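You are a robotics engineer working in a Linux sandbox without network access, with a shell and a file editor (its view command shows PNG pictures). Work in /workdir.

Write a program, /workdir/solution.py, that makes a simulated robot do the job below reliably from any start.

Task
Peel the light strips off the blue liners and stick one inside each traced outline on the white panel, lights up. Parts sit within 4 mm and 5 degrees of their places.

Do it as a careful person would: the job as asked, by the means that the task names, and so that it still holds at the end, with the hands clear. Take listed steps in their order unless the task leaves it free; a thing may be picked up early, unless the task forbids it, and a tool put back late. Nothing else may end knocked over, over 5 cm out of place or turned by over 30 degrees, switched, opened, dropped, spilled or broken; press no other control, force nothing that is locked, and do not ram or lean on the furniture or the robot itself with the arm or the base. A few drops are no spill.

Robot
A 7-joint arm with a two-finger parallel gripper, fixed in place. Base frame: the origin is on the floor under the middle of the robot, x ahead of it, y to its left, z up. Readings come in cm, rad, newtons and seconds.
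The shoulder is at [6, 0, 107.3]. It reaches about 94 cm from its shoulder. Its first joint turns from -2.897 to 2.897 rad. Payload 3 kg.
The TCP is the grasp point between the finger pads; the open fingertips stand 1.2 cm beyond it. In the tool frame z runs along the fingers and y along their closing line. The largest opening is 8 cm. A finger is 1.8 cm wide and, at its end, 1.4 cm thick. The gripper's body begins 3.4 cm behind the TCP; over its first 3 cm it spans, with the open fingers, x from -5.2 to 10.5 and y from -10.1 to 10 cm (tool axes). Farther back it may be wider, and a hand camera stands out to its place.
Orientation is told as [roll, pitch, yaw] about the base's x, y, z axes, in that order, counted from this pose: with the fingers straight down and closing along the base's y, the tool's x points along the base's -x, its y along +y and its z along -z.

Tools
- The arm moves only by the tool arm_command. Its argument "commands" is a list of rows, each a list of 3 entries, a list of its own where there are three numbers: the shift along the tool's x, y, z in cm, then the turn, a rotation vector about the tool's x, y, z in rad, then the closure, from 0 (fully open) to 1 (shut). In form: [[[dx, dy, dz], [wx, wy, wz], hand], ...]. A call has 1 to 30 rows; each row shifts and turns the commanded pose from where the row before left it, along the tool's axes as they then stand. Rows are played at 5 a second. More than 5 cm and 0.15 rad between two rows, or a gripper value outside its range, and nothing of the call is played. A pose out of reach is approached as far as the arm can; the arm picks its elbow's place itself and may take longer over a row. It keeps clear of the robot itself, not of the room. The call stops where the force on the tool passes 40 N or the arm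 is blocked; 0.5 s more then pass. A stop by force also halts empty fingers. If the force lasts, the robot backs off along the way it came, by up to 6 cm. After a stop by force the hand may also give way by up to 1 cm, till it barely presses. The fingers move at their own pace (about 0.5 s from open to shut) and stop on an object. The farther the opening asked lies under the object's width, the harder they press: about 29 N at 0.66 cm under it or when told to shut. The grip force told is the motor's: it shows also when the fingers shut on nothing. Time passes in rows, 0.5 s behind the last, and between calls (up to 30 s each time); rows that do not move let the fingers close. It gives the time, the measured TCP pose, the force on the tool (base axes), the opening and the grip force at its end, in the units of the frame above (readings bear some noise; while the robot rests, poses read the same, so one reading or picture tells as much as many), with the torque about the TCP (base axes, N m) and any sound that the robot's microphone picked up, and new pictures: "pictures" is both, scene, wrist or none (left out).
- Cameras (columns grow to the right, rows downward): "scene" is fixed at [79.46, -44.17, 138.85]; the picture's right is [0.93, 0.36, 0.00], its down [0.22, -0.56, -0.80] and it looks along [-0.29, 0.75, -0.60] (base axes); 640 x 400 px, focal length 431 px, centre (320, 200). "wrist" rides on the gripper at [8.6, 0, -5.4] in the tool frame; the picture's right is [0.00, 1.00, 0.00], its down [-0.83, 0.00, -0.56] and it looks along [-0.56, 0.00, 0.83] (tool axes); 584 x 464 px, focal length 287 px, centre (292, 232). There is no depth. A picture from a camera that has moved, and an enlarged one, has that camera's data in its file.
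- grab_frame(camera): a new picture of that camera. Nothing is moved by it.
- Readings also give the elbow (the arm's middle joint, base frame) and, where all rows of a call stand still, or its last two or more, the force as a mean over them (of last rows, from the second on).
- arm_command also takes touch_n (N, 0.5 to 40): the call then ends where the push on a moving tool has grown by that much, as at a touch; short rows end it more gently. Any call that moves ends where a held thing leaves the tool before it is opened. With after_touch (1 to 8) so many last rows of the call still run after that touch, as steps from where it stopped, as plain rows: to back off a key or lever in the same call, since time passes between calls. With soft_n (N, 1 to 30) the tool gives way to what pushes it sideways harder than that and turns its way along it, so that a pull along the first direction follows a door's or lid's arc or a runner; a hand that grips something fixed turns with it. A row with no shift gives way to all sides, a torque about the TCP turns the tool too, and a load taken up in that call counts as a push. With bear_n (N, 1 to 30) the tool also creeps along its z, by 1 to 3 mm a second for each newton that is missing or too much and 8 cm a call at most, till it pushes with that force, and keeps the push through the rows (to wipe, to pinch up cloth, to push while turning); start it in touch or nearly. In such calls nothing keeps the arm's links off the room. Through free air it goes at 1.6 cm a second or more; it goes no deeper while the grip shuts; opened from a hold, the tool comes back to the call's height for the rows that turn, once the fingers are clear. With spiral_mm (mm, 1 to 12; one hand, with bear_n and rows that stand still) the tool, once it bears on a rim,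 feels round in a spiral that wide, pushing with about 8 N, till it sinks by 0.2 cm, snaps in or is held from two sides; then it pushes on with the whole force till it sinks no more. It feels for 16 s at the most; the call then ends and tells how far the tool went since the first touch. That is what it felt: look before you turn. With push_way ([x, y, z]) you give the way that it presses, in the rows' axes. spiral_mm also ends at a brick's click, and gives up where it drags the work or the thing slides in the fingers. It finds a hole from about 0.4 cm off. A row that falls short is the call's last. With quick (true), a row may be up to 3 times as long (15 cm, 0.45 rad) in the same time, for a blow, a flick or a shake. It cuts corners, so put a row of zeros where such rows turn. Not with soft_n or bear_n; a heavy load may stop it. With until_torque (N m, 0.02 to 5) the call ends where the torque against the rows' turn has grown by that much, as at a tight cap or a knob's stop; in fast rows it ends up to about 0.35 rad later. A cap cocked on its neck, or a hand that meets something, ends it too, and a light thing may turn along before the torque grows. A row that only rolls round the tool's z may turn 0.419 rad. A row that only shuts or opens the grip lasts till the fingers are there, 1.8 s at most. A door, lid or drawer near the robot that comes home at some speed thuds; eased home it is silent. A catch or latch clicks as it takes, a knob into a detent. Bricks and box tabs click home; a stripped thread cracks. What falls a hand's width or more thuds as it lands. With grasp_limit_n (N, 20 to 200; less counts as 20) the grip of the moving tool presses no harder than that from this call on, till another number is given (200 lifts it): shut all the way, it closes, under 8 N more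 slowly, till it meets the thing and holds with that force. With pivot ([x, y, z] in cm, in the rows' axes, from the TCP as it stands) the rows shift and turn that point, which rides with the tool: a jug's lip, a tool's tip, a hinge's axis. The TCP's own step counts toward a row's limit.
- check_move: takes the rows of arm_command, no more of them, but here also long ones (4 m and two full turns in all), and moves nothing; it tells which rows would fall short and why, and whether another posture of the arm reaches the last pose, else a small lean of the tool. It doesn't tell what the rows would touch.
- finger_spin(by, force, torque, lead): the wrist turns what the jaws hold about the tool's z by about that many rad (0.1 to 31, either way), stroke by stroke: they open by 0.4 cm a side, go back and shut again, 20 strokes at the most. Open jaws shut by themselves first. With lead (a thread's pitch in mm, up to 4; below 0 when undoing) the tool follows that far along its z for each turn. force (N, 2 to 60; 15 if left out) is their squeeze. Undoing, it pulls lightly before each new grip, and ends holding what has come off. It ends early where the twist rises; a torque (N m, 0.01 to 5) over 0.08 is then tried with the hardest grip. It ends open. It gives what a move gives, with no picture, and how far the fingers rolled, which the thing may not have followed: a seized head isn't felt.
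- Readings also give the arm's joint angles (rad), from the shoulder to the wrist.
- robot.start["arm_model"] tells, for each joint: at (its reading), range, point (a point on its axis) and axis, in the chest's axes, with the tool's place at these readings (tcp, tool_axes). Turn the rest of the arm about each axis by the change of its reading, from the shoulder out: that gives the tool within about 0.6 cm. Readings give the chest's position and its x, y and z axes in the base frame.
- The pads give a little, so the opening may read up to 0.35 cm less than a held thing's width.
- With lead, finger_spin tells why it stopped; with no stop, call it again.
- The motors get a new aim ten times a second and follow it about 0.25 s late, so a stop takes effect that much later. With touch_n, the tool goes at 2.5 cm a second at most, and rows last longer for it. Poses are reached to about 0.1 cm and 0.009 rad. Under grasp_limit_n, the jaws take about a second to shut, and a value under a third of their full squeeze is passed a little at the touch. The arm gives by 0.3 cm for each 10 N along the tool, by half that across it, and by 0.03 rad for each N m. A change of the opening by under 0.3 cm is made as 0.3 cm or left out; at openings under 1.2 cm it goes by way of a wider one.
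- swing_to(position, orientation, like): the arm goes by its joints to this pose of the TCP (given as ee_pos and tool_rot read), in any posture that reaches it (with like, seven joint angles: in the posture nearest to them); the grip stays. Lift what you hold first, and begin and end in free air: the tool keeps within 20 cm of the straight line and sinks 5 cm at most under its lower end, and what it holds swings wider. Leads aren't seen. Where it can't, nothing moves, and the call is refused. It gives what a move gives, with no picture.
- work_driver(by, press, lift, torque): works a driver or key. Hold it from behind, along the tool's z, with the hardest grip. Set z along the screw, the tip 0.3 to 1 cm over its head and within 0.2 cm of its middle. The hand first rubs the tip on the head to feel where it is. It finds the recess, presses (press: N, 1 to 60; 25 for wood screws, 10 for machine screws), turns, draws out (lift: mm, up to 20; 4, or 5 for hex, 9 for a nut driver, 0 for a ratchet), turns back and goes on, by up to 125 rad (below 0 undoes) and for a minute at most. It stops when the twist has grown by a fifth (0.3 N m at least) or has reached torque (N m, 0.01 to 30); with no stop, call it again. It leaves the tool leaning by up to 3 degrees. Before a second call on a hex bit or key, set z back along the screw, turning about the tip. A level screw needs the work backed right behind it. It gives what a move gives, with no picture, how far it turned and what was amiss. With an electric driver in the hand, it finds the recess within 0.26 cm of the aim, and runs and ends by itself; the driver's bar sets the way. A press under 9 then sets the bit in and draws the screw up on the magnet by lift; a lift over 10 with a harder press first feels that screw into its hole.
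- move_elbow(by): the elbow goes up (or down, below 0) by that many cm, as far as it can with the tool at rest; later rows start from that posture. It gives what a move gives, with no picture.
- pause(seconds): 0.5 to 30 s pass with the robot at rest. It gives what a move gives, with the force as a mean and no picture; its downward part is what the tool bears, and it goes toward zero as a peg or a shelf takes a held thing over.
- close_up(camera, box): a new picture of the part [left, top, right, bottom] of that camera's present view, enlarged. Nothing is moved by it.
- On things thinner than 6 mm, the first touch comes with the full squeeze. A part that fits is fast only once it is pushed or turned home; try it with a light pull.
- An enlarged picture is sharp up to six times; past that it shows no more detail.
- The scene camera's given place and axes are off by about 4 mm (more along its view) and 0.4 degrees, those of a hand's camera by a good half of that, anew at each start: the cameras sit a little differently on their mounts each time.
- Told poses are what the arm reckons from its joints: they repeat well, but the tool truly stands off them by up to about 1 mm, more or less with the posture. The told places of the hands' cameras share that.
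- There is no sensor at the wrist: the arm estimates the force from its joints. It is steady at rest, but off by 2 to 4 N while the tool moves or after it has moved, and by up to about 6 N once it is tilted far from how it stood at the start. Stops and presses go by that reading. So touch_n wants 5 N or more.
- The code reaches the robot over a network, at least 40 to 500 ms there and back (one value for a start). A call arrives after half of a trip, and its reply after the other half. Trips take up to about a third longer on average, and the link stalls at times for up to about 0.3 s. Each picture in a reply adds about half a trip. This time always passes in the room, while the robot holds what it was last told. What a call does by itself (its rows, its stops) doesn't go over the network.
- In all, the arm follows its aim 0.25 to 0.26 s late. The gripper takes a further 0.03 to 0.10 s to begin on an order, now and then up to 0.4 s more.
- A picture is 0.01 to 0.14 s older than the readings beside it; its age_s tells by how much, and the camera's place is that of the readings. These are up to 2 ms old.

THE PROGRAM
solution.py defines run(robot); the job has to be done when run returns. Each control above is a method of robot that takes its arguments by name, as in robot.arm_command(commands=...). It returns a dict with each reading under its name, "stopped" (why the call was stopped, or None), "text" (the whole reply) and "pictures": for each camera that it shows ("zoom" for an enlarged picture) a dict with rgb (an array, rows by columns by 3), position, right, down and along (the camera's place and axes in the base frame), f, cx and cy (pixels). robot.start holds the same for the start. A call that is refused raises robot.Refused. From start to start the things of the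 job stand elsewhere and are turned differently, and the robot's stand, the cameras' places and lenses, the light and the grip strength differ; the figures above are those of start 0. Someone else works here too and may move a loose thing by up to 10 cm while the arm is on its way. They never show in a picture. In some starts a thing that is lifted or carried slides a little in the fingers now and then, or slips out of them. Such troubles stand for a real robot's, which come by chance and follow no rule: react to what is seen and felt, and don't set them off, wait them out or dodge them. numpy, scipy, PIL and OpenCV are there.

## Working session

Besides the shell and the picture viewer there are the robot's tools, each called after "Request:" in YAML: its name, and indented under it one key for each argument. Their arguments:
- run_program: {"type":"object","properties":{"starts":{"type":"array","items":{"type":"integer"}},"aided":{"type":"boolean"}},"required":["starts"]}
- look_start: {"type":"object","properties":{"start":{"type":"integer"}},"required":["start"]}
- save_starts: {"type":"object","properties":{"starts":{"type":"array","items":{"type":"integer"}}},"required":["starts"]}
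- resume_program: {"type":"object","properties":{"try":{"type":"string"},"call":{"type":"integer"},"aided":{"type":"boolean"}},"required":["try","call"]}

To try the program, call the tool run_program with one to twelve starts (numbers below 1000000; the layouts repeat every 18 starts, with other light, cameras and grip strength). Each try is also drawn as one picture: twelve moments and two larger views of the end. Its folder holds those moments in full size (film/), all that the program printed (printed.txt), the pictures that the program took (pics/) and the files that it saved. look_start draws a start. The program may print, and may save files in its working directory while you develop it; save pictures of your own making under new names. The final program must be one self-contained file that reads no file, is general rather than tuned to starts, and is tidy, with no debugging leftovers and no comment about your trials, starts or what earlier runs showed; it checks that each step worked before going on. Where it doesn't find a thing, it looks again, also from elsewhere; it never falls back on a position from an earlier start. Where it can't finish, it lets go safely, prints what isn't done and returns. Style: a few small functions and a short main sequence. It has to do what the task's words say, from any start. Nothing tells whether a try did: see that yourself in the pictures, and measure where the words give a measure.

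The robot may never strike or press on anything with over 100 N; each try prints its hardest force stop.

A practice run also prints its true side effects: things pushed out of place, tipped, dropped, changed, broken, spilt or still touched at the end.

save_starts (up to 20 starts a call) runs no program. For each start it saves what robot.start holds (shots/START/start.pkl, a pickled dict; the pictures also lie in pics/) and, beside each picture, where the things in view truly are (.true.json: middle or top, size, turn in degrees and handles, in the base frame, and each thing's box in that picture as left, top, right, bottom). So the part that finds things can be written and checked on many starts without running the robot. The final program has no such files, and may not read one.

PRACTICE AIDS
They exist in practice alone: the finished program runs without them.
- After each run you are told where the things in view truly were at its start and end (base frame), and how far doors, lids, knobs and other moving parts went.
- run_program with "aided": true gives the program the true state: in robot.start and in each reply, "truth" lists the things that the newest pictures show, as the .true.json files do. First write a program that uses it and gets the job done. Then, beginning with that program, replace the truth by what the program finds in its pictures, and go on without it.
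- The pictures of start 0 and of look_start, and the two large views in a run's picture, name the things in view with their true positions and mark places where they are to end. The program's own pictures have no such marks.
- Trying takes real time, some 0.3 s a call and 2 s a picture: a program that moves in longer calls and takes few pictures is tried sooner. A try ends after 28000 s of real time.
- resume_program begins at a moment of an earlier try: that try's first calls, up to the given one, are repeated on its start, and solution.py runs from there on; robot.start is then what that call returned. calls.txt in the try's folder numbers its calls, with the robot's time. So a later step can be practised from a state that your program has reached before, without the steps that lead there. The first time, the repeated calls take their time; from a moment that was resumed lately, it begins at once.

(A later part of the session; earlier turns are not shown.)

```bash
    x = least_squares(residuals, np.zeros(6 + 5 * len(tracks)), loss="soft_l1", x_scale="jac", max_nfev=60).x
    return x[:6], strips(x)


def find_held(pic, guess, tcp):
    """The strip in the fingers, which may have slid or swung away from the guess; None if it is not there."""
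    x, y, z = pic["tool"].T
    if len(pic["leds"]) < 2:
        return None
    tree = cKDTree(pic["leds"])
    slots = np.concatenate([guess.slots, guess.slots[[0, -1]] + [-1, 1]])
    slides = np.array(list(product(np.arange(-3, 3.01, 0.1), np.arange(-0.4, 1.01, 0.1))))
    best = (0.0, None)
    for swing in np.arange(-0.5, 0.51, 0.02):
        swung = guess.moved(turn(swing * y), tcp - turn(swing * y) @ tcp)
        points = swung.leds(slots) + (slides @ [x, z])[:, None]
        rays = points - pic["position"]
        size = 0.47 * pic["f"] / (rays @ pic["along"])
        miss, nearest = tree.query(project(pic, points))
        area = size ** 2 * np.abs(rays @ turn(swing * y) @ z) / (rays @ pic["along"])
        hit = np.exp(-(miss / (0.5 * size)) ** 2 - (np.log(pic["led_areas"][nearest] / (area + 1e-3)) / 0.6) ** 2)
        shown = in_view(dict(pic, opening=FULL_OPENING), points) & (area > 25)
        score = ((hit - 0.3) * shown)[:, :-2].sum(1) - (hit * shown)[:, -2:].sum(1)
        score -= 0.15 * np.linalg.norm(slides, axis=1) + abs(swing)
        i = score.argmax()
        if score[i] > best[0]:
            used = (shown & (hit > 0.2))[i, :-2]
            found = replace(swung, centre=swung.centre + slides[i] @ [x, z])
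            best = (score[i], (found, guess.slots[used], pic["leds"][nearest[i, :-2][used]]))
    return fit_strip(pic, *best[1]) if best[1] and len(best[1][1]) >= 2 else None


# ---------------------------------------------------------------- finding the panel and its outlines

def find_blue(pics):
    """The middle of the blue that two pictures agree on, at the height where they agree best."""
    masks = [blue_mask(pic) for pic in pics]
    best = (0.2, None)
    for z in np.arange(40, 100, 0.5):
        points = grid(z * UP, 0, 110, 110, 1.0)
        votes = np.array([sample(pic, mask, points) for pic, mask in zip(pics, masks)])
        both = np.nan_to_num(votes.min(0))
        score = both.sum() / (np.nansum(votes.max(0)) + 100)
        if score > best[0]:
            blue = np.nan_to_num(np.fmin.reduce(votes)) > 0.5
            _, labels = cv2.connectedComponents(cv2.dilate(blue.astype(np.uint8), np.ones((5, 5))))
            best = (score, points[blue & (labels == np.bincount(labels.ravel(), both.ravel()).argmax())].mean(0))
    return best[1]


def find_panel(pic, blue):
    """The large white rectangle next to the blue, with its axis in the direction of reading."""
    step, inset = 0.25, 4.0
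    points = grid(blue, 0, 60, 60, step)
    red = sample(pic, pic["rgb"][..., 0], points)
    level = cv2.threshold(red[np.isfinite(red)].astype(np.uint8), 0, 255, cv2.THRESH_OTSU)[0]
    white = cv2.morphologyEx((red > level).astype(np.uint8), cv2.MORPH_CLOSE, np.ones((3, 3)))
    count, labels = cv2.connectedComponents((cv2.distanceTransform(white, cv2.DIST_L2, 5) * step > inset).astype(np.uint8))
    for core in sorted((points[labels == k] for k in range(1, count)), key=lambda c: np.linalg.norm(c.mean(0) - blue)):
        (x, y), sides, angle = cv2.minAreaRect(core[:, :2].astype(np.float32))
        if len(core) * step ** 2 > max(200, 0.93 * np.prod(sides)):
            axis = heading(np.radians(angle + (0 if sides[0] > sides[1] else 90)))
            centre = np.array([x, y, blue[2]])
            axis *= np.sign(np.cross(axis, centre - blue)[2])
            panel = Slab(centre, axis, max(sides) + 2 * inset, min(sides) + 2 * inset)
            if in_view(pic, replace(panel, length=panel.length + 2, width=panel.width + 2).rim()).all():
                return panel
    return None


def find_liner(pic, panel, z):
    """The long blue liner in front of the panel."""
    points = grid(panel.at(0.0) + (z - panel.centre[2]) * UP, panel.yaw, panel.length / 2, 40, 0.25)
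    blue = np.nan_to_num(sample(pic, blue_mask(pic), points)) > 0.5
    band = blue.mean(1) > 0.25
    if not band.any():
        raise Setback("the liner was not seen")
    points = points[band][:, blue[band].any(0)]
    along, across = panel.local(points)
    return Slab((points[0, 0] + points[-1, -1]) / 2, panel.axis, np.ptp(along), np.ptp(across))


def ink_maps(pics, panel, z, step):
    points = grid(np.append(panel.centre[:2], z), panel.yaw, panel.length / 2 - 0.8, panel.width / 2 - 0.8, step)
    return points, np.array([sample(pic, pic["ink"], points) for pic in pics])


def panel_height(pics, panel):
    """The level at which the lines on the panel coincide in all views."""
    def agreement(z):
        maps = np.nan_to_num(ink_maps(pics, panel, z, 0.1)[1])
        return (maps.sum(0) ** 2 - (maps ** 2).sum(0)).sum()
    rough = max(panel.centre[2] + np.arange(-1.5, 1.5, 0.1), key=agreement)
    return max(rough + np.arange(-0.08, 0.09, 0.02), key=agreement)


def line_map(pics, panel):
    """A function that tells, from 0 to 1, how clearly a line is drawn at points of the panel."""
    step = 0.05
    points, maps = ink_maps(pics, panel, panel.centre[2], step)
    lines = np.nansum(maps, 0) / np.maximum(np.isfinite(maps).sum(0), 1)
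    lines = cv2.GaussianBlur(np.minimum(lines / (np.percentile(lines, 97) + 1e-6), 1).astype(np.float32), (0, 0), 1.4)
    corner = replace(panel, centre=points[0, 0])
    return lambda p: cv2.remap(lines, *(c.astype(np.float32) / step for c in corner.local(p)), cv2.INTER_LINEAR)


def outline_candidates(lines, panel, angle):
    """Scored places, turned by this angle on the panel, where all four sides of an outline are drawn."""
    step, cos, sin = 0.1, abs(np.cos(angle)), abs(np.sin(angle))
    points = grid(panel.centre, panel.yaw + angle, (panel.length * cos + panel.width * sin) / 2,
                  (panel.length * sin + panel.width * cos) / 2, step)
    image = lines(points)
    w = round((WIDTH / 2 + OUTLINE_MARGIN) / step)
    ends = cv2.blur(image, (1, 2 * w - 3))
    for kind, length in LENGTH.items():
        k = round((length / 2 + OUTLINE_MARGIN) / step)
        sides = cv2.blur(image, (k | 1, 1))
        parts = [np.roll(sides, (i, j), (0, 1)) for i in (-w, w) for j in (-k // 2, k // 2)]
        parts += [np.roll(ends, j, 1) for j in (-k, k)]
        score = np.min(parts, 0) - cv2.blur(image, (2 * k - 7, 5))
        peaks = (score > 0.2) & (score == cv2.dilate(score, np.ones((9, 9))))
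        for value, point in zip(score[peaks], points[peaks]):
            yield value, Strip.of(kind, point, heading(panel.yaw + angle))


def find_outlines(pics, panel):
    """The places of the strips' tops, in the order of the instruction card: letter by letter, then the underline."""
    lines = line_map(pics, panel)
    candidates = [c for angle in np.radians(np.arange(180)) for c in outline_candidates(lines, panel, angle)]
    places = []
    for _, place in sorted(candidates, key=lambda c: -c[0]):
        if all(other.distance(place.rim()).min() > 0 for other in places):
            def shifted(x):
                return nudged(place, np.array([x[0], x[1], 0, x[2] / place.length, 0]))

            def faintness(x):
                outline = replace(shifted(x), length=place.length + 2 * OUTLINE_MARGIN, width=WIDTH + 2 * OUTLINE_MARGIN)
                return -lines(outline.rim()[None]).mean()
            simplex = np.vstack([np.zeros(3), 0.07 * np.eye(3)])
            best = minimize(faintness, simplex[0], method="Nelder-Mead", options={"initial_simplex": simplex, "xatol": 0.003})
            places.append(shifted(best.x).moved(np.eye(3), HEIGHT * UP))
    # Short bars are held by their ends, so they go before the stem that they meet.
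    return sorted(places, key=lambda p: (p.kind == UNDERLINE, round(panel.local(p.centre)[0] - p.length * (p.kind == SHORT))))


# ---------------------------------------------------------------- the arm

class Arm:
    def __init__(self, robot):
        self.robot = robot
        self.shoulder = np.add(robot.start["chest position"], robot.start["arm_model"]["point"][1])
        self.mount = np.zeros(6)
        self.closure = 0.0
        self.read(robot.start)

    def read(self, reply):
        self.position = np.array(reply["ee_pos"], float)
        self.axes = Rotation.from_euler("xyz", reply["tool_rot"]).as_matrix() @ FINGERS_DOWN
        self.opening = reply["opening"]
        return reply

    def lean_and_yaw(self, position, axes):
        """The tool's lean as a rotation vector, and its yaw within the range of the last joint."""
        lean = turn_between(-UP, axes[:, 2])
        middle = yaw_of(position - self.shoulder) + np.pi / 4
        return lean, middle + wrap(yaw_of(-turn(-lean) @ axes[:, 0]) - middle)

    def reaches(self, position, axes):
        outward = position - self.shoulder
        twist = self.lean_and_yaw(position, axes)[1] - yaw_of(outward)
        sideways = outward - (outward @ axes[:, 2]) * axes[:, 2]
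        wrist = outward - TCP_TO_WRIST * axes[:, 2] - WRIST_OFFSET * sideways / np.linalg.norm(sideways)
        return np.linalg.norm(wrist) < WRIST_REACH and -1.85 < twist < 3.3

    def rows_to(self, position, axes, step):
        """Rows along the straight line to a pose, easing in and out."""
        (lean0, yaw0), (lean1, yaw1) = self.lean_and_yaw(self.position, self.axes), self.lean_and_yaw(position, axes)
        count = 1 + int(1.25 * max(np.linalg.norm(position - self.position) / step,
                                   (abs(yaw1 - yaw0) + np.linalg.norm(lean1 - lean0)) / 0.14))
        rows, last = [], (self.position, self.axes)
        for t in np.arange(1, count + 1) / count:
            t -= 0.24 * np.sin(4 * np.pi * t) / (4 * np.pi) * 0 + 0.24 * np.sin(2 * np.pi * t) / (2 * np.pi)
            pose = (self.position + t * (position - self.position),
                    turn(lean0 + t * (lean1 - lean0)) @ tool_axes(yaw0 + t * (yaw1 - yaw0)))
            rows.append([(last[1].T @ (pose[0] - last[0])).tolist(),
                         Rotation.from_matrix(last[1].T @ pose[1]).as_rotvec().tolist(), self.closure])
            last = pose
        return rows

    def play(self, rows, **options):
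        """Plays rows and tells why they were stopped, if they were."""
        for first in range(0, len(rows), 30):
            stopped = self.read(self.robot.arm_command(commands=rows[first:first + 30], **options))["stopped"]
            if stopped:
                return stopped
        return None

    def move(self, position, axes=None, step=4.8):
        axes = self.axes if axes is None else axes
        for _ in range(3):
            stopped = self.play(self.rows_to(position, axes, step))
            if stopped:
                raise Setback(stopped)
            if np.linalg.norm(self.position - position) < 0.3:
                return
        raise Setback("the arm did not reach its aim")

    def rise_to(self, z):
        if self.position[2] < z - 0.3:
            self.move(np.append(self.position[:2], z), step=3.0)

    def feel_down_to(self, z):
        """Goes straight down, gently, and tells whether the tool touched something on the way."""
        return bool(self.play(self.rows_to(np.append(self.position[:2], z), self.axes, 0.25), touch_n=6))

    def press(self):
        """Presses down with about 10 N for a second, through the arm's own give."""
        down = self.axes.T @ (-0.3 * UP)
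        self.play([[(share * down).tolist(), [0, 0, 0], self.closure] for share in (0.5, 0.5, 0, 0, 0, 0, 0, -0.5, -0.5)])

    def open_to(self, opening):
        closure = float(np.clip(1 - opening / FULL_OPENING, 0, 1))
        if closure != self.closure:
            self.closure = closure
            self.play([[[0, 0, 0], [0, 0, 0], closure]])

    def picture(self):
        self.read(self.robot.pause(seconds=0.5))
        pic = dict(self.robot.grab_frame(camera="wrist")["pictures"]["wrist"], tool=self.axes, opening=self.opening)
        pic["leds"], pic["led_areas"] = find_leds(pic)
        return remounted(pic, self.mount)

    def view_from(self, camera, yaw, pitch):
        """A picture from this place of the camera, or from as near to it as the arm reaches."""
        axes = tool_axes(yaw, pitch)
        position = camera - axes @ CAMERA
        for _ in range(30):
            if not self.reaches(position, axes):
                position = position - heading(yaw_of(position - self.shoulder))
        self.rise_to(min(position[2], self.position[2] + 8))
        self.move(position, axes)
        return self.picture()


# ---------------------------------------------------------------- what lies where

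@dataclass
class Bench:
    panel: Slab
    liner: Slab
    places: list
    strips: list
    stray_leds: np.ndarray

    def update(self, pic):
        """Takes in the strips that a picture shows and forgets those that are plainly gone; gives those shown."""
        z = self.panel.centre[2]
        seen = []
        for rough, slots, pixels in led_rows(pic, z + HEIGHT / 2):
            top = z + HEIGHT if self.panel.distance(rough.centre) < 0 else self.liner.centre[2] + HEIGHT - 0.1
            centre = on_level(pic, project(pic, rough.centre[None]), top)[0]
            seen.append(fit_strip(pic, replace(rough, centre=centre), slots, pixels))
        for strip in seen:
            same = [s for s in self.strips if s.distance(strip.leds()).min() < -0.1 and s not in seen]
            if not any(s.seen_from < 0.8 * strip.seen_from and self.still_there(s, pic) for s in same):
                self.strips = [s for s in self.strips if s not in same] + [strip]
        self.strips = [s for s in self.strips if s in seen or self.still_there(s, pic)]
        points = on_level(pic, pic["leds"], z + HEIGHT / 2)
        known = np.any([s.distance(points) < 0.6 for s in self.strips] or [np.zeros(len(points))], 0)
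        self.stray_leds = points[~known & (pic["led_areas"] > 20)]
        return seen

    @staticmethod
    def still_there(strip, pic):
        leds = strip.leds()
        leds = leds[in_view(pic, leds) & (np.linalg.norm(leds - pic["position"], axis=1) < 36)]
        if len(leds) < 2 or not len(pic["leds"]):
            return len(leds) < 2
        return np.median(cKDTree(on_level(pic, pic["leds"], strip.centre[2])).query(leds)[0]) < 0.45

    def strip_at(self, place):
        near = [s for s in self.strips if s.kind == place.kind and s.misfit(place) < 2.0]
        return min(near, key=place.misfit, default=None)

    def loose(self, kind):
        taken = [self.strip_at(place) for place in self.places]
        return [s for s in self.strips if s.kind == kind and s not in taken]

    def obstacles(self, strip, ignore=None):
        """Points on the rims of everything that stands as high as this strip."""
        things = [s for s in self.strips if s is not strip and s is not ignore]
        things += [Slab(point, heading(0), 1.6, 1.6) for point in self.stray_leds]
        things += [self.panel] if strip.centre[2] - HEIGHT < self.panel.centre[2] - 0.3 else []
        points = np.concatenate([thing.rim() for thing in things] + [np.zeros((0, 3))])
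        return points[strip.distance(points) < 6]

    def free_spot(self, strip):
        """The roomiest place on the liner, for putting a strip down and taking it anew."""
        others = [s.rim() for s in self.strips if s is not strip] + [self.panel.rim()]
        others = np.concatenate(others)
        spots = []
        for axis, span in ((self.liner.axis, strip.length), (np.cross(UP, self.liner.axis), WIDTH)):
            room = (self.liner.length - span) / 2 - 2
            if span == strip.length or strip.length < self.liner.width:
                spots += [Strip.of(strip.kind, self.liner.at(u) + HEIGHT * UP, axis) for u in np.arange(-room, room)]
        return max(spots, key=lambda s: min(s.distance(others).min(), 3.5) - 0.01 * np.linalg.norm(s.centre - strip.centre))


# ---------------------------------------------------------------- planning a grip

@dataclass
class Grip:
    """A tool pose at a strip; the jaws span `width` of it and have `room` to either side of each finger."""
    position: np.ndarray
    axes: np.ndarray
    width: float
    room: float

    @property
    def opening(self):
        return self.width + 2 * np.clip(self.room, 0.2, 0.6)


def grip_at(strip, obstacles, by_ends, offset, sense, lean=(0.0, 0.0)):
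    """The grip on a strip's sides, `offset` from its middle, or on its ends; `sense` (1 or -1) tells the hand's way round."""
    yaw = yaw_of(sense * strip.axis) + by_ends * np.pi / 2
    width = strip.length if by_ends else WIDTH
    point = strip.at(offset)
    along, across = Slab(point, heading(yaw), 0, 0).local(obstacles)
    beside = np.maximum(np.abs(along) - FINGER_HALF_WIDTH, 0)
    gap = np.abs(across) - width / 2 - FINGER_THICKNESS
    room = np.min(np.maximum(gap / 2, np.where(beside > 0, beside - 0.1, -np.inf)), initial=0.6)
    grip = Grip(point, tool_axes(yaw, *lean), width, room)
    dip = FINGER_HALF_WIDTH * abs(np.sin(lean[0])) + (grip.opening / 2 + FINGER_THICKNESS) * abs(np.sin(lean[1]))
    tip = point + (max(TIP_GAP, 0.1 + dip) - HEIGHT) * UP
    grip.position = tip - FINGER_TIP * grip.axes[:, 2]
    return grip


def grip_cost(arm, bench, grip):
    """How awkward a grip is; infinite if the arm cannot take it."""
    hand = grip.position + HAND_CORNERS @ grip.axes.T
    if not arm.reaches(grip.position, grip.axes) or hand[:, 2].min() < bench.panel.centre[2] + HEIGHT + 0.5:
        return np.inf
    twist = arm.lean_and_yaw(grip.position, grip.axes)[1] - yaw_of(grip.position - arm.shoulder)
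    along, across = bench.panel.local(hand)
    # The instruction card leans back from just behind the panel.
    toward_card = max(across.max() - bench.panel.width / 2 - 2.5, 0) * (np.abs(along).min() < bench.panel.length * 0.65)
    return 0.3 * abs(twist) + 3 * toward_card + 4 * (0.6 - grip.room) + 40 * max(0.25 - grip.room, 0)


@dataclass
class Plan:
    cost: float
    strip: Strip
    grip: Grip
    goal: Strip           # where the strip is to be put down, its axis pointing as the strip's will
    release: Grip


def plan_move(arm, bench, strip, goal, leaning=False):
    """The easiest way to take a strip and put it down at the goal; None if the arm reaches none."""
    here, there = bench.obstacles(strip), bench.obstacles(goal, ignore=strip)
    most = strip.length / 2 - 1.0
    holds = [(False, offset) for offset in np.arange(-most, most + 0.01, 0.5 if strip.kind != UNDERLINE else 1.0)]
    holds += [(True, 0.0)] * (strip.kind == SHORT)
    leans = list(product(np.radians([-16, -8, 0, 8, 16]), np.radians([-10, -5, 0, 5, 10]))) if leaning else [(0.0, 0.0)]
    goals = [goal, replace(goal, axis=-goal.axis)]
    plans = []
    for (by_ends, offset), sense in product(holds, (1, -1)):
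        releases = [(grip_at(g, there, by_ends, offset, sense), g) for g in goals]
        release, end = min(releases, key=lambda r: grip_cost(arm, bench, r[0]))
        cost = grip_cost(arm, bench, release) + 0.35 * abs(offset) + 1.0 * (strip.kind == SHORT and not by_ends)
        for lean in leans:
            grip = grip_at(strip, here, by_ends, offset, sense, lean)
            total = cost + grip_cost(arm, bench, grip) + 8 * abs(lean[0]) + 20 * abs(lean[1])
            plans.append(Plan(total, strip, grip, end, release))
    best = min(plans, key=lambda plan: plan.cost)
    return best if np.isfinite(best.cost) else None


def plan_for(arm, bench, strip, place):
    """Straight to the place, or by way of the liner where the strip lies too awkwardly for that."""
    direct = plan_move(arm, bench, strip, place)
    if direct and direct.cost < 3.5:
        return direct
    detour = plan_move(arm, bench, strip, bench.free_spot(strip), leaning=True)
    if detour:
        detour.cost += 2.0
    return min((plan for plan in (direct, detour) if plan), key=lambda plan: plan.cost, default=None)


# ---------------------------------------------------------------- the steps of the job

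def locate_panel(arm, pictures):
    """The panel's rough place, and the picture from above that shows it."""
    blue = find_blue([pictures["scene"], pictures["wrist"]])
    arm.rise_to(arm.shoulder[2] + 2)
    for bearing in yaw_of(arm.position - arm.shoulder) + np.array([0.0, -0.7, 0.7, -1.4, 1.4]):
        if blue is None and abs(bearing) < 2.4:
            blue = find_blue([arm.view_from(arm.shoulder + 45 * heading(bearing + side) + 14 * UP, bearing, 0.3)
                              for side in (-0.2, 0.2)])
    if blue is None:
        raise Setback("the liners were not found")
    bearing = yaw_of(blue - arm.shoulder)
    for side, out in ((0, 3), (0.2, 3), (-0.2, 3), (0, -6), (0.35, 8), (-0.35, 8)):
        camera = arm.shoulder + turn(side * UP) @ (blue - arm.shoulder + out * heading(bearing)) + 48 * UP
        pic = arm.view_from(camera, bearing + side, 0.3)
        panel = find_panel(pic, blue)
        if panel:
            return panel, pic
    raise Setback("the panel was not found")


def view_over(arm, panel, along, across, height, yaw, pitch):
    """A picture from a place told in the panel's own frame."""
    return arm.view_from(panel.at(along, across) + height * UP, panel.yaw + np.pi / 2 + yaw, pitch)


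def survey(arm, pictures):
    """Finds the panel, the liner, the outlines and the strips, and calibrates the hand camera on the way."""
    panel, overview = locate_panel(arm, pictures)
    views = ((-16, -16, 24, -1.5, 0.0), (28, -18, 30, -0.6, 0.3), (0, -16, 28, 0.0, 0.58), (-24, -16, 30, 0.5, 0.4),
             (16, -17, 24, 1.5, 0.0), (0, -27, 22, 0.0, -0.1))
    pics = [view_over(arm, panel, *view) for view in views]
    arm.mount, strips = calibrate(pics, panel.centre[2] + HEIGHT / 2)
    pics, overview = [remounted(pic, arm.mount) for pic in pics], remounted(overview, arm.mount)
    liner_z = np.percentile([strip.centre[2] for strip in strips], 75) - HEIGHT
    panel.centre[2] = liner_z + HEIGHT / 2
    close = []
    for across in (-9, -13, -6):
        for along in np.array([-0.27, 0, 0.27]) * panel.length:
            pic = view_over(arm, panel, along, across, 21, 0.0, 0.17)
            close.append(dict(pic, ink=ink(pic)))
        panel.centre[2] = panel_height(close, panel)
        liner = find_liner(overview, panel, liner_z)
        panel = find_panel(overview, np.append(liner.centre[:2], panel.centre[2])) or panel
        places = find_outlines(close, panel)
        if len(places) >= len(strips):
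            break
    bench = Bench(panel, liner, places, [replace(strip, seen_from=25.0) for strip in strips], np.zeros((0, 3)))
    for pic in [overview] + pics + close:
        bench.update(pic)
    return bench


def travel(arm, bench, position, axes, height):
    """Crosses the bench to a pose, with the TCP at least this high above the panel on the way."""
    z = bench.panel.centre[2] + height
    arm.rise_to(z)
    arm.move(np.append(position[:2], max(z, position[2])), axes)
    if position[2] < z - 0.3:
        arm.move(position, axes)


def inspect(arm, bench, strip, axes):
    """Looks closely at where a strip should lie; gives the strip of its kind that is there, if any."""
    back = max(strip.length / 2 - 6.0, 0) * axes[:, 0]
    position = strip.centre + back + max(6.5, 0.55 * strip.length) * UP
    for _ in range(20):
        if not arm.reaches(position, axes):
            position = position - heading(yaw_of(position - arm.shoulder)) + 0.7 * UP
    for extra in (0, 6):
        travel(arm, bench, position + extra * UP + extra / 3 * axes[:, 0], axes, 5.0)
        near = [s for s in bench.update(arm.picture()) if s.kind == strip.kind and s.misfit(strip) < 2.0]
        if near:
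            return min(near, key=strip.misfit)
    if strip in bench.strips:
        bench.strips.remove(strip)
    return None


def search(arm, bench, kind, near):
    """Looks over the bench, beginning near a point, until a strip of this kind turns up that is not in a place."""
    arm.open_to(FULL_OPENING)
    spots = [(along, across) for along in (-36, -18, 0, 18, 36, 50) for across in (-28, -12)]
    spots.sort(key=lambda spot: np.linalg.norm(bench.panel.at(spot[0], spot[1] + 8) - near))
    for along, across in spots:
        bench.update(view_over(arm, bench.panel, along, across, 27, -along / 70, 0.2))
        if bench.loose(kind):
            return True
    return False


def take(arm, bench, plan):
    """Grips a strip and lifts it; gives its pose in the tool frame."""
    grip = plan.grip
    arm.open_to(grip.opening)
    arm.move(grip.position + (HEIGHT + 0.6) * UP, grip.axes)
    if arm.feel_down_to(grip.position[2]):
        if arm.position[2] > grip.position[2] + 0.35:
            raise Setback("a finger came down on something")
        arm.move(arm.position + 0.12 * UP)
    arm.open_to(0)
    bench.strips = [s for s in bench.strips if s.distance(plan.strip.centre) > -0.1]
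    if abs(arm.opening - grip.width) > 0.55:
        raise Setback("the fingers did not find the strip")
    held = plan.strip.moved(arm.axes.T, -arm.axes.T @ arm.position)
    held.centre[1] = 0.0
    arm.rise_to(bench.panel.centre[2] + carry_height(held))
    return held


def carry_height(strip):
    return 4.0 + 2.5 * (strip.kind == UNDERLINE)


def pose_for(held, goal, axes):
    """The tool pose, nearest to these axes, that puts the held strip at the goal."""
    axes = turn(turn_between(axes @ held.axis, goal.axis)) @ axes
    return goal.centre - axes @ held.centre, axes


def put_down(arm, bench, held, goal, release):
    """Carries the held strip to the goal, checks its seat in the fingers, presses it on and lets go."""
    hover = bench.panel.centre[2] + carry_height(held)
    for _ in range(4):
        position, axes = pose_for(held, goal, release.axes)
        arm.move(np.append(position[:2], hover), axes)
        pic = arm.picture()
        found = find_held(pic, held.moved(arm.axes, arm.position), arm.position)
        if found is None or arm.opening < release.width - 0.55:
            raise Setback("the strip is not in the fingers")
        before, held = held, found.moved(arm.axes.T, -arm.axes.T @ arm.position)
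        if np.linalg.norm(held.at(np.array([-2, 2])) - before.at(np.array([-2, 2])), axis=1).max() < 0.3:
            break
    position, axes = pose_for(held, goal, release.axes)
    arm.move(position + (HEIGHT + 0.4) * UP, axes)
    arm.move(position + (HEIGHT + 0.2) * UP, axes)
    touched = arm.feel_down_to(position[2] - 0.6)
    if touched and arm.position[2] < position[2] + 0.45:
        arm.press()
    arm.open_to(min(release.opening, arm.opening + 0.9))
    bench.strips.append(replace(goal, seen_from=np.inf))
    arm.rise_to(hover)


def let_go(arm, bench):
    """Lowers whatever the fingers hold, opens them and lifts the hand clear."""
    if arm.closure == 1.0 and arm.opening > 0.5:
        arm.feel_down_to(bench.liner.centre[2] + FINGER_TIP - 0.2)
        arm.open_to(arm.opening + 0.8)
    arm.rise_to(bench.panel.centre[2] + 7)
    arm.open_to(max(arm.opening, 3.0))


def choose(arm, bench, place):
    """The plan for the strip that is meant for this place, or else for the handiest loose one."""
    strip = bench.strip_at(place)
    if not strip and not bench.loose(place.kind) and not search(arm, bench, place.kind, arm.position):
        return None
    plans = [plan_for(arm, bench, s, place) for s in ([strip] if strip else bench.loose(place.kind))]
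    return min((plan for plan in plans if plan), key=lambda plan: plan.cost, default=None)


def fill(arm, bench, place):
    """Works on one outline until a close look shows a strip inside it."""
    corrections = 0
    for _ in range(12):
        try:
            plan = choose(arm, bench, place)
            if plan is None:
                return False
            arm.rise_to(bench.panel.centre[2] + 5)
            arm.open_to(max(plan.grip.opening, 2.4))
            strip = inspect(arm, bench, plan.strip, plan.grip.axes)
            if strip is None:
                continue
            if strip.misfit(place) < (GOOD_FIT if corrections < 2 else FAIR_FIT):
                return True
            corrections += strip.misfit(place) < 2.0
            plan = plan_for(arm, bench, strip, place)
            if plan is None:
                continue
            held = take(arm, bench, plan)
            if arm.opening > plan.grip.width + 0.08 and plan.goal.misfit(place) < 0.1:
                plan = plan_move(arm, bench, strip, bench.free_spot(strip)) or plan
            put_down(arm, bench, held, plan.goal, plan.release)
        except Setback as setback:
            print(f"{setback}; looking again")
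            let_go(arm, bench)
    return False


def unfinished(arm, bench):
    """Looks over the whole panel and gives the outlines that have no strip well inside them."""
    arm.rise_to(bench.panel.centre[2] + 7)
    arm.open_to(FULL_OPENING)
    bench.strips = [s for s in bench.strips if bench.panel.distance(s.centre) > 0]
    for along in np.array([0.27, 0, -0.27]) * bench.panel.length:
        bench.update(view_over(arm, bench.panel, along, -9, 23, 0.0, 0.17))
    return [p for p in bench.places if not bench.strip_at(p) or bench.strip_at(p).misfit(p) > FAIR_FIT]


def run(robot):
    arm = Arm(robot)
    try:
        bench = survey(arm, robot.start["pictures"])
    except Setback as setback:
        print(f"Not done, no strip was stuck on: {setback}.")
        return
    todo = bench.places
    for _ in range(3):
        for place in todo:
            fill(arm, bench, place)
        todo = unfinished(arm, bench)
        if not todo:
            print(f"Done: {len(bench.places)} strips lie inside their outlines.")
            return
    for place in todo:
        print(f"Not done: the {NAME[place.kind]} strip at {place.centre[:2].round(1)}.")
EOF
sed -i 's/t -= 0.24 \* np.sin(4 \* np.pi \* t) \/ (4 \* np.pi) \* 0 + 0.24/t -= 0.24/' dev/core.py
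cat > dev/devtail.py <<'EOF'


# ======== development logging only ========
import pickle, time, builtins
_LOG = open("log.txt", "w")
np.set_printoptions(suppress=True, precision=2, linewidth=220)
_state = {"truth": None, "clock": 0, "n": 0, "pics": []}
def _log(*a):
    builtins.print(f"[{_state['n']} {_state['clock']:.0f}s]", *a, file=_LOG, flush=True)
def print(*a):
    _log("PRINT", *a); builtins.print(*[str(x)[:110] for x in a])
def _s(s):
    if s is None: return "None"
    return f"{s.kind}{s.centre} yaw {np.degrees(s.yaw):.1f} slope {np.degrees(s.axis[2]):.1f}"
def _t(s):
    T = _state["truth"]
    if not T or s is None: return ""
    T = [t for t in (T if isinstance(T, list) else T["things"]) if abs(t["size"][0] - s.length) < 0.1]
    if not T: return ""
    t = min(T, key=lambda t: np.linalg.norm(np.array(t["centre"]) - s.centre))
    return f" | err {s.centre - t['centre'] - [0,0,0.5]} {(np.degrees(s.yaw) - t['yaw'] + 90) % 180 - 90:.1f} tilt {t['tilt']}"
class _Robot:
    def __init__(s, r): s.r = r; s.start = r.start; s.Refused = r.Refused
    def __getattr__(s, name):
        def call(**kw):
            rep = getattr(s.r, name)(**kw); _state["n"] += 1
            _state["clock"] = rep.get("clock", _state["clock"])
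            if name == "grab_frame": _state["truth"] = rep.get("truth")
            if name == "arm_command":
                extra = rep["text"].split("chest axes")[1].split("\n")[1:]
                _log("  cmd", len(kw["commands"]), rep["ee_pos"], rep["tool_rot"], "F", rep["ft_force"], "op", rep["opening"], "q", rep["joint angles"], "|".join(extra)[:200])
            return rep
        return call
def _wrap(name, after):
    f = globals()[name]
    def g(*a, **k):
        t = time.process_time(); r = f(*a, **k); after(r, time.process_time() - t, *a, **k); return r
    globals()[name] = g
def _after_survey(b, dt, arm, *a):
    _log("SURVEY cpu", round(dt), "mount", arm.mount[:3], np.degrees(arm.mount[3:]), "panel", b.panel.centre, round(np.degrees(b.panel.yaw), 2), round(b.panel.length, 1), round(b.panel.width, 1), "liner", b.liner.centre, round(b.liner.length, 1), round(b.liner.width, 1), len(b.places), len(b.strips))
    for p in b.places: _log("  PLACE", _s(p))
    for p in b.strips: _log("  STRIP", _s(p), _t(p))
    pickle.dump([(p.kind, p.centre, p.yaw) for p in b.places], open("places.pkl", "wb"))
_wrap("survey", _after_survey)
_wrap("inspect", lambda r, dt, arm, bench, strip, *a: _log("INSPECT", _s(r), _t(r), "misfit", r and round(min(r.misfit(p) for p in bench.places if p.kind == r.kind), 2), "map", len(bench.strips), "stray", len(bench.stray_leds)))
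_wrap("find_held", lambda r, dt, pic, guess, tcp: _log("HELD", _s(r), _t(r), "slid", r and pic["tool"].T @ (r.centre - guess.centre), r and np.degrees(pic["tool"].T @ (r.axis - guess.axis))))
_take = take
def take(arm, bench, plan):
    _log("TAKE", _s(plan.strip), "cost", round(plan.cost, 1), "width", plan.grip.width, "room", round(plan.grip.room, 2), "offset", round(plan.strip.local(plan.grip.position)[0], 1), "z axis", plan.grip.axes[:, 2], "goal", _s(plan.goal), "room", round(plan.release.room, 2))
    return _take(arm, bench, plan)
_wrap("fill", lambda r, dt, arm, bench, place: _log("FILL", r, _s(place), "cpu", round(dt, 1)))
_wrap("unfinished", lambda r, dt, arm, bench: _log("UNFINISHED", len(r), np.array([bench.strip_at(p).misfit(p) if bench.strip_at(p) else -1 for p in bench.places])))
_wrap("search", lambda r, dt, *a: _log("SEARCH", r))
_picture = Arm.picture
def _pic(self):
    p = _picture(self); _state["pics"].append(dict({k: v for k, v in p.items() if k != "rgb"}, call=_state["n"], truth=_state["truth"], tcp=self.position, png=cv2.imencode(".png", p["rgb"])[1])); return p
Arm.picture = _pic
_run = run
def run(robot):
    try: _run(_Robot(robot))
    finally: pickle.dump(_state["pics"], open("pics.pkl", "wb"))
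EOF
cat > dev/build.sh <<'EOF'
#!/bin/bash
cd /workdir; cat dev/core.py dev/devtail.py > solution.py; python3 -m py_compile solution.py
EOF
chmod +x dev/build.sh; dev/build.sh
```

```text
(no output)
```

Request:
run_program:
  starts: [1]
  aided: true

```text
start 1: the program ran to its end; ended at 468 s after 366 calls; force stops 0; side effects: none; picture: runs/009_start1/film.png
truly, at the start (base frame, cm): long light strip middle [21.3, 52.9, 74.7], turned 103.0 degrees; long light strip middle [45.9, 17.3, 74.8], turned 45.0 degrees; long light strip middle [28.1, 35.1, 74.8], turned 45.0 degrees; long light strip middle [40.0, 23.3, 74.8], turned 45.0 degrees; long light strip middle [10.0, 46.8, 74.5], turned 79.0 degrees; long light strip middle [47.2, 6.1, 74.7], turned -32.0 degrees; long light strip middle [34.0, 29.2, 74.8], turned 45.0 degrees; long light strip middle [69.7, 5.9, 74.5], turned 42.0 degrees; long light strip middle [31.0, 32.2, 74.8], turned 45.0 degrees; short light strip middle [25.1, 38.1, 74.8], turned 45.0 degrees; short light strip middle [51.2, 16.3, 74.8], turned -128.0 degrees; short light strip middle [37.0, 26.2, 74.8], turned 45.0 degrees; underline light strip middle [68.0, 12.9, 74.8], turned 45.0 degrees; lettering leaflet middle [71.9, 51.6, 87.3], turned -39.0 degrees
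truly, at the end (base frame, cm): long light strip middle [62.3, 29.9, 75.5], turned 45.0 degrees; long light strip middle [52.3, 39.8, 75.5], turned 45.0 degrees; long light strip middle [48.8, 43.5, 75.5], turned 44.0 degrees; long light strip middle [44.2, 48.0, 75.5], turned 29.0 degrees; long light strip middle [37.7, 54.5, 75.5], turned 29.0 degrees; long light strip middle [58.8, 33.3, 75.5], turned 45.0 degrees; long light strip middle [34.5, 57.8, 75.5], turned 61.0 degrees; long light strip middle [55.6, 36.6, 75.5], turned 77.0 degrees; long light strip middle [41.0, 51.3, 75.5], turned 61.0 degrees; short light strip middle [61.3, 24.0, 75.5], turned -45.0 degrees; short light strip middle [64.8, 27.4, 75.5], turned -45.0 degrees; short light strip middle [68.4, 30.8, 75.5], turned 135.0 degrees; underline light strip middle [43.1, 35.3, 75.5], turned -45.0 degrees; lettering leaflet middle [71.9, 51.6, 87.3], turned -39.0 degrees
solution.py:289: RuntimeWarning: invalid value encountered in log
  hit = np.exp(-(miss / (0.5 * size)) ** 2 - (np.log(pic["led_areas"][nearest] / (area + 1e-3)) / 0.6) ** 2)
Done: 13 strips lie inside their outlines.
```

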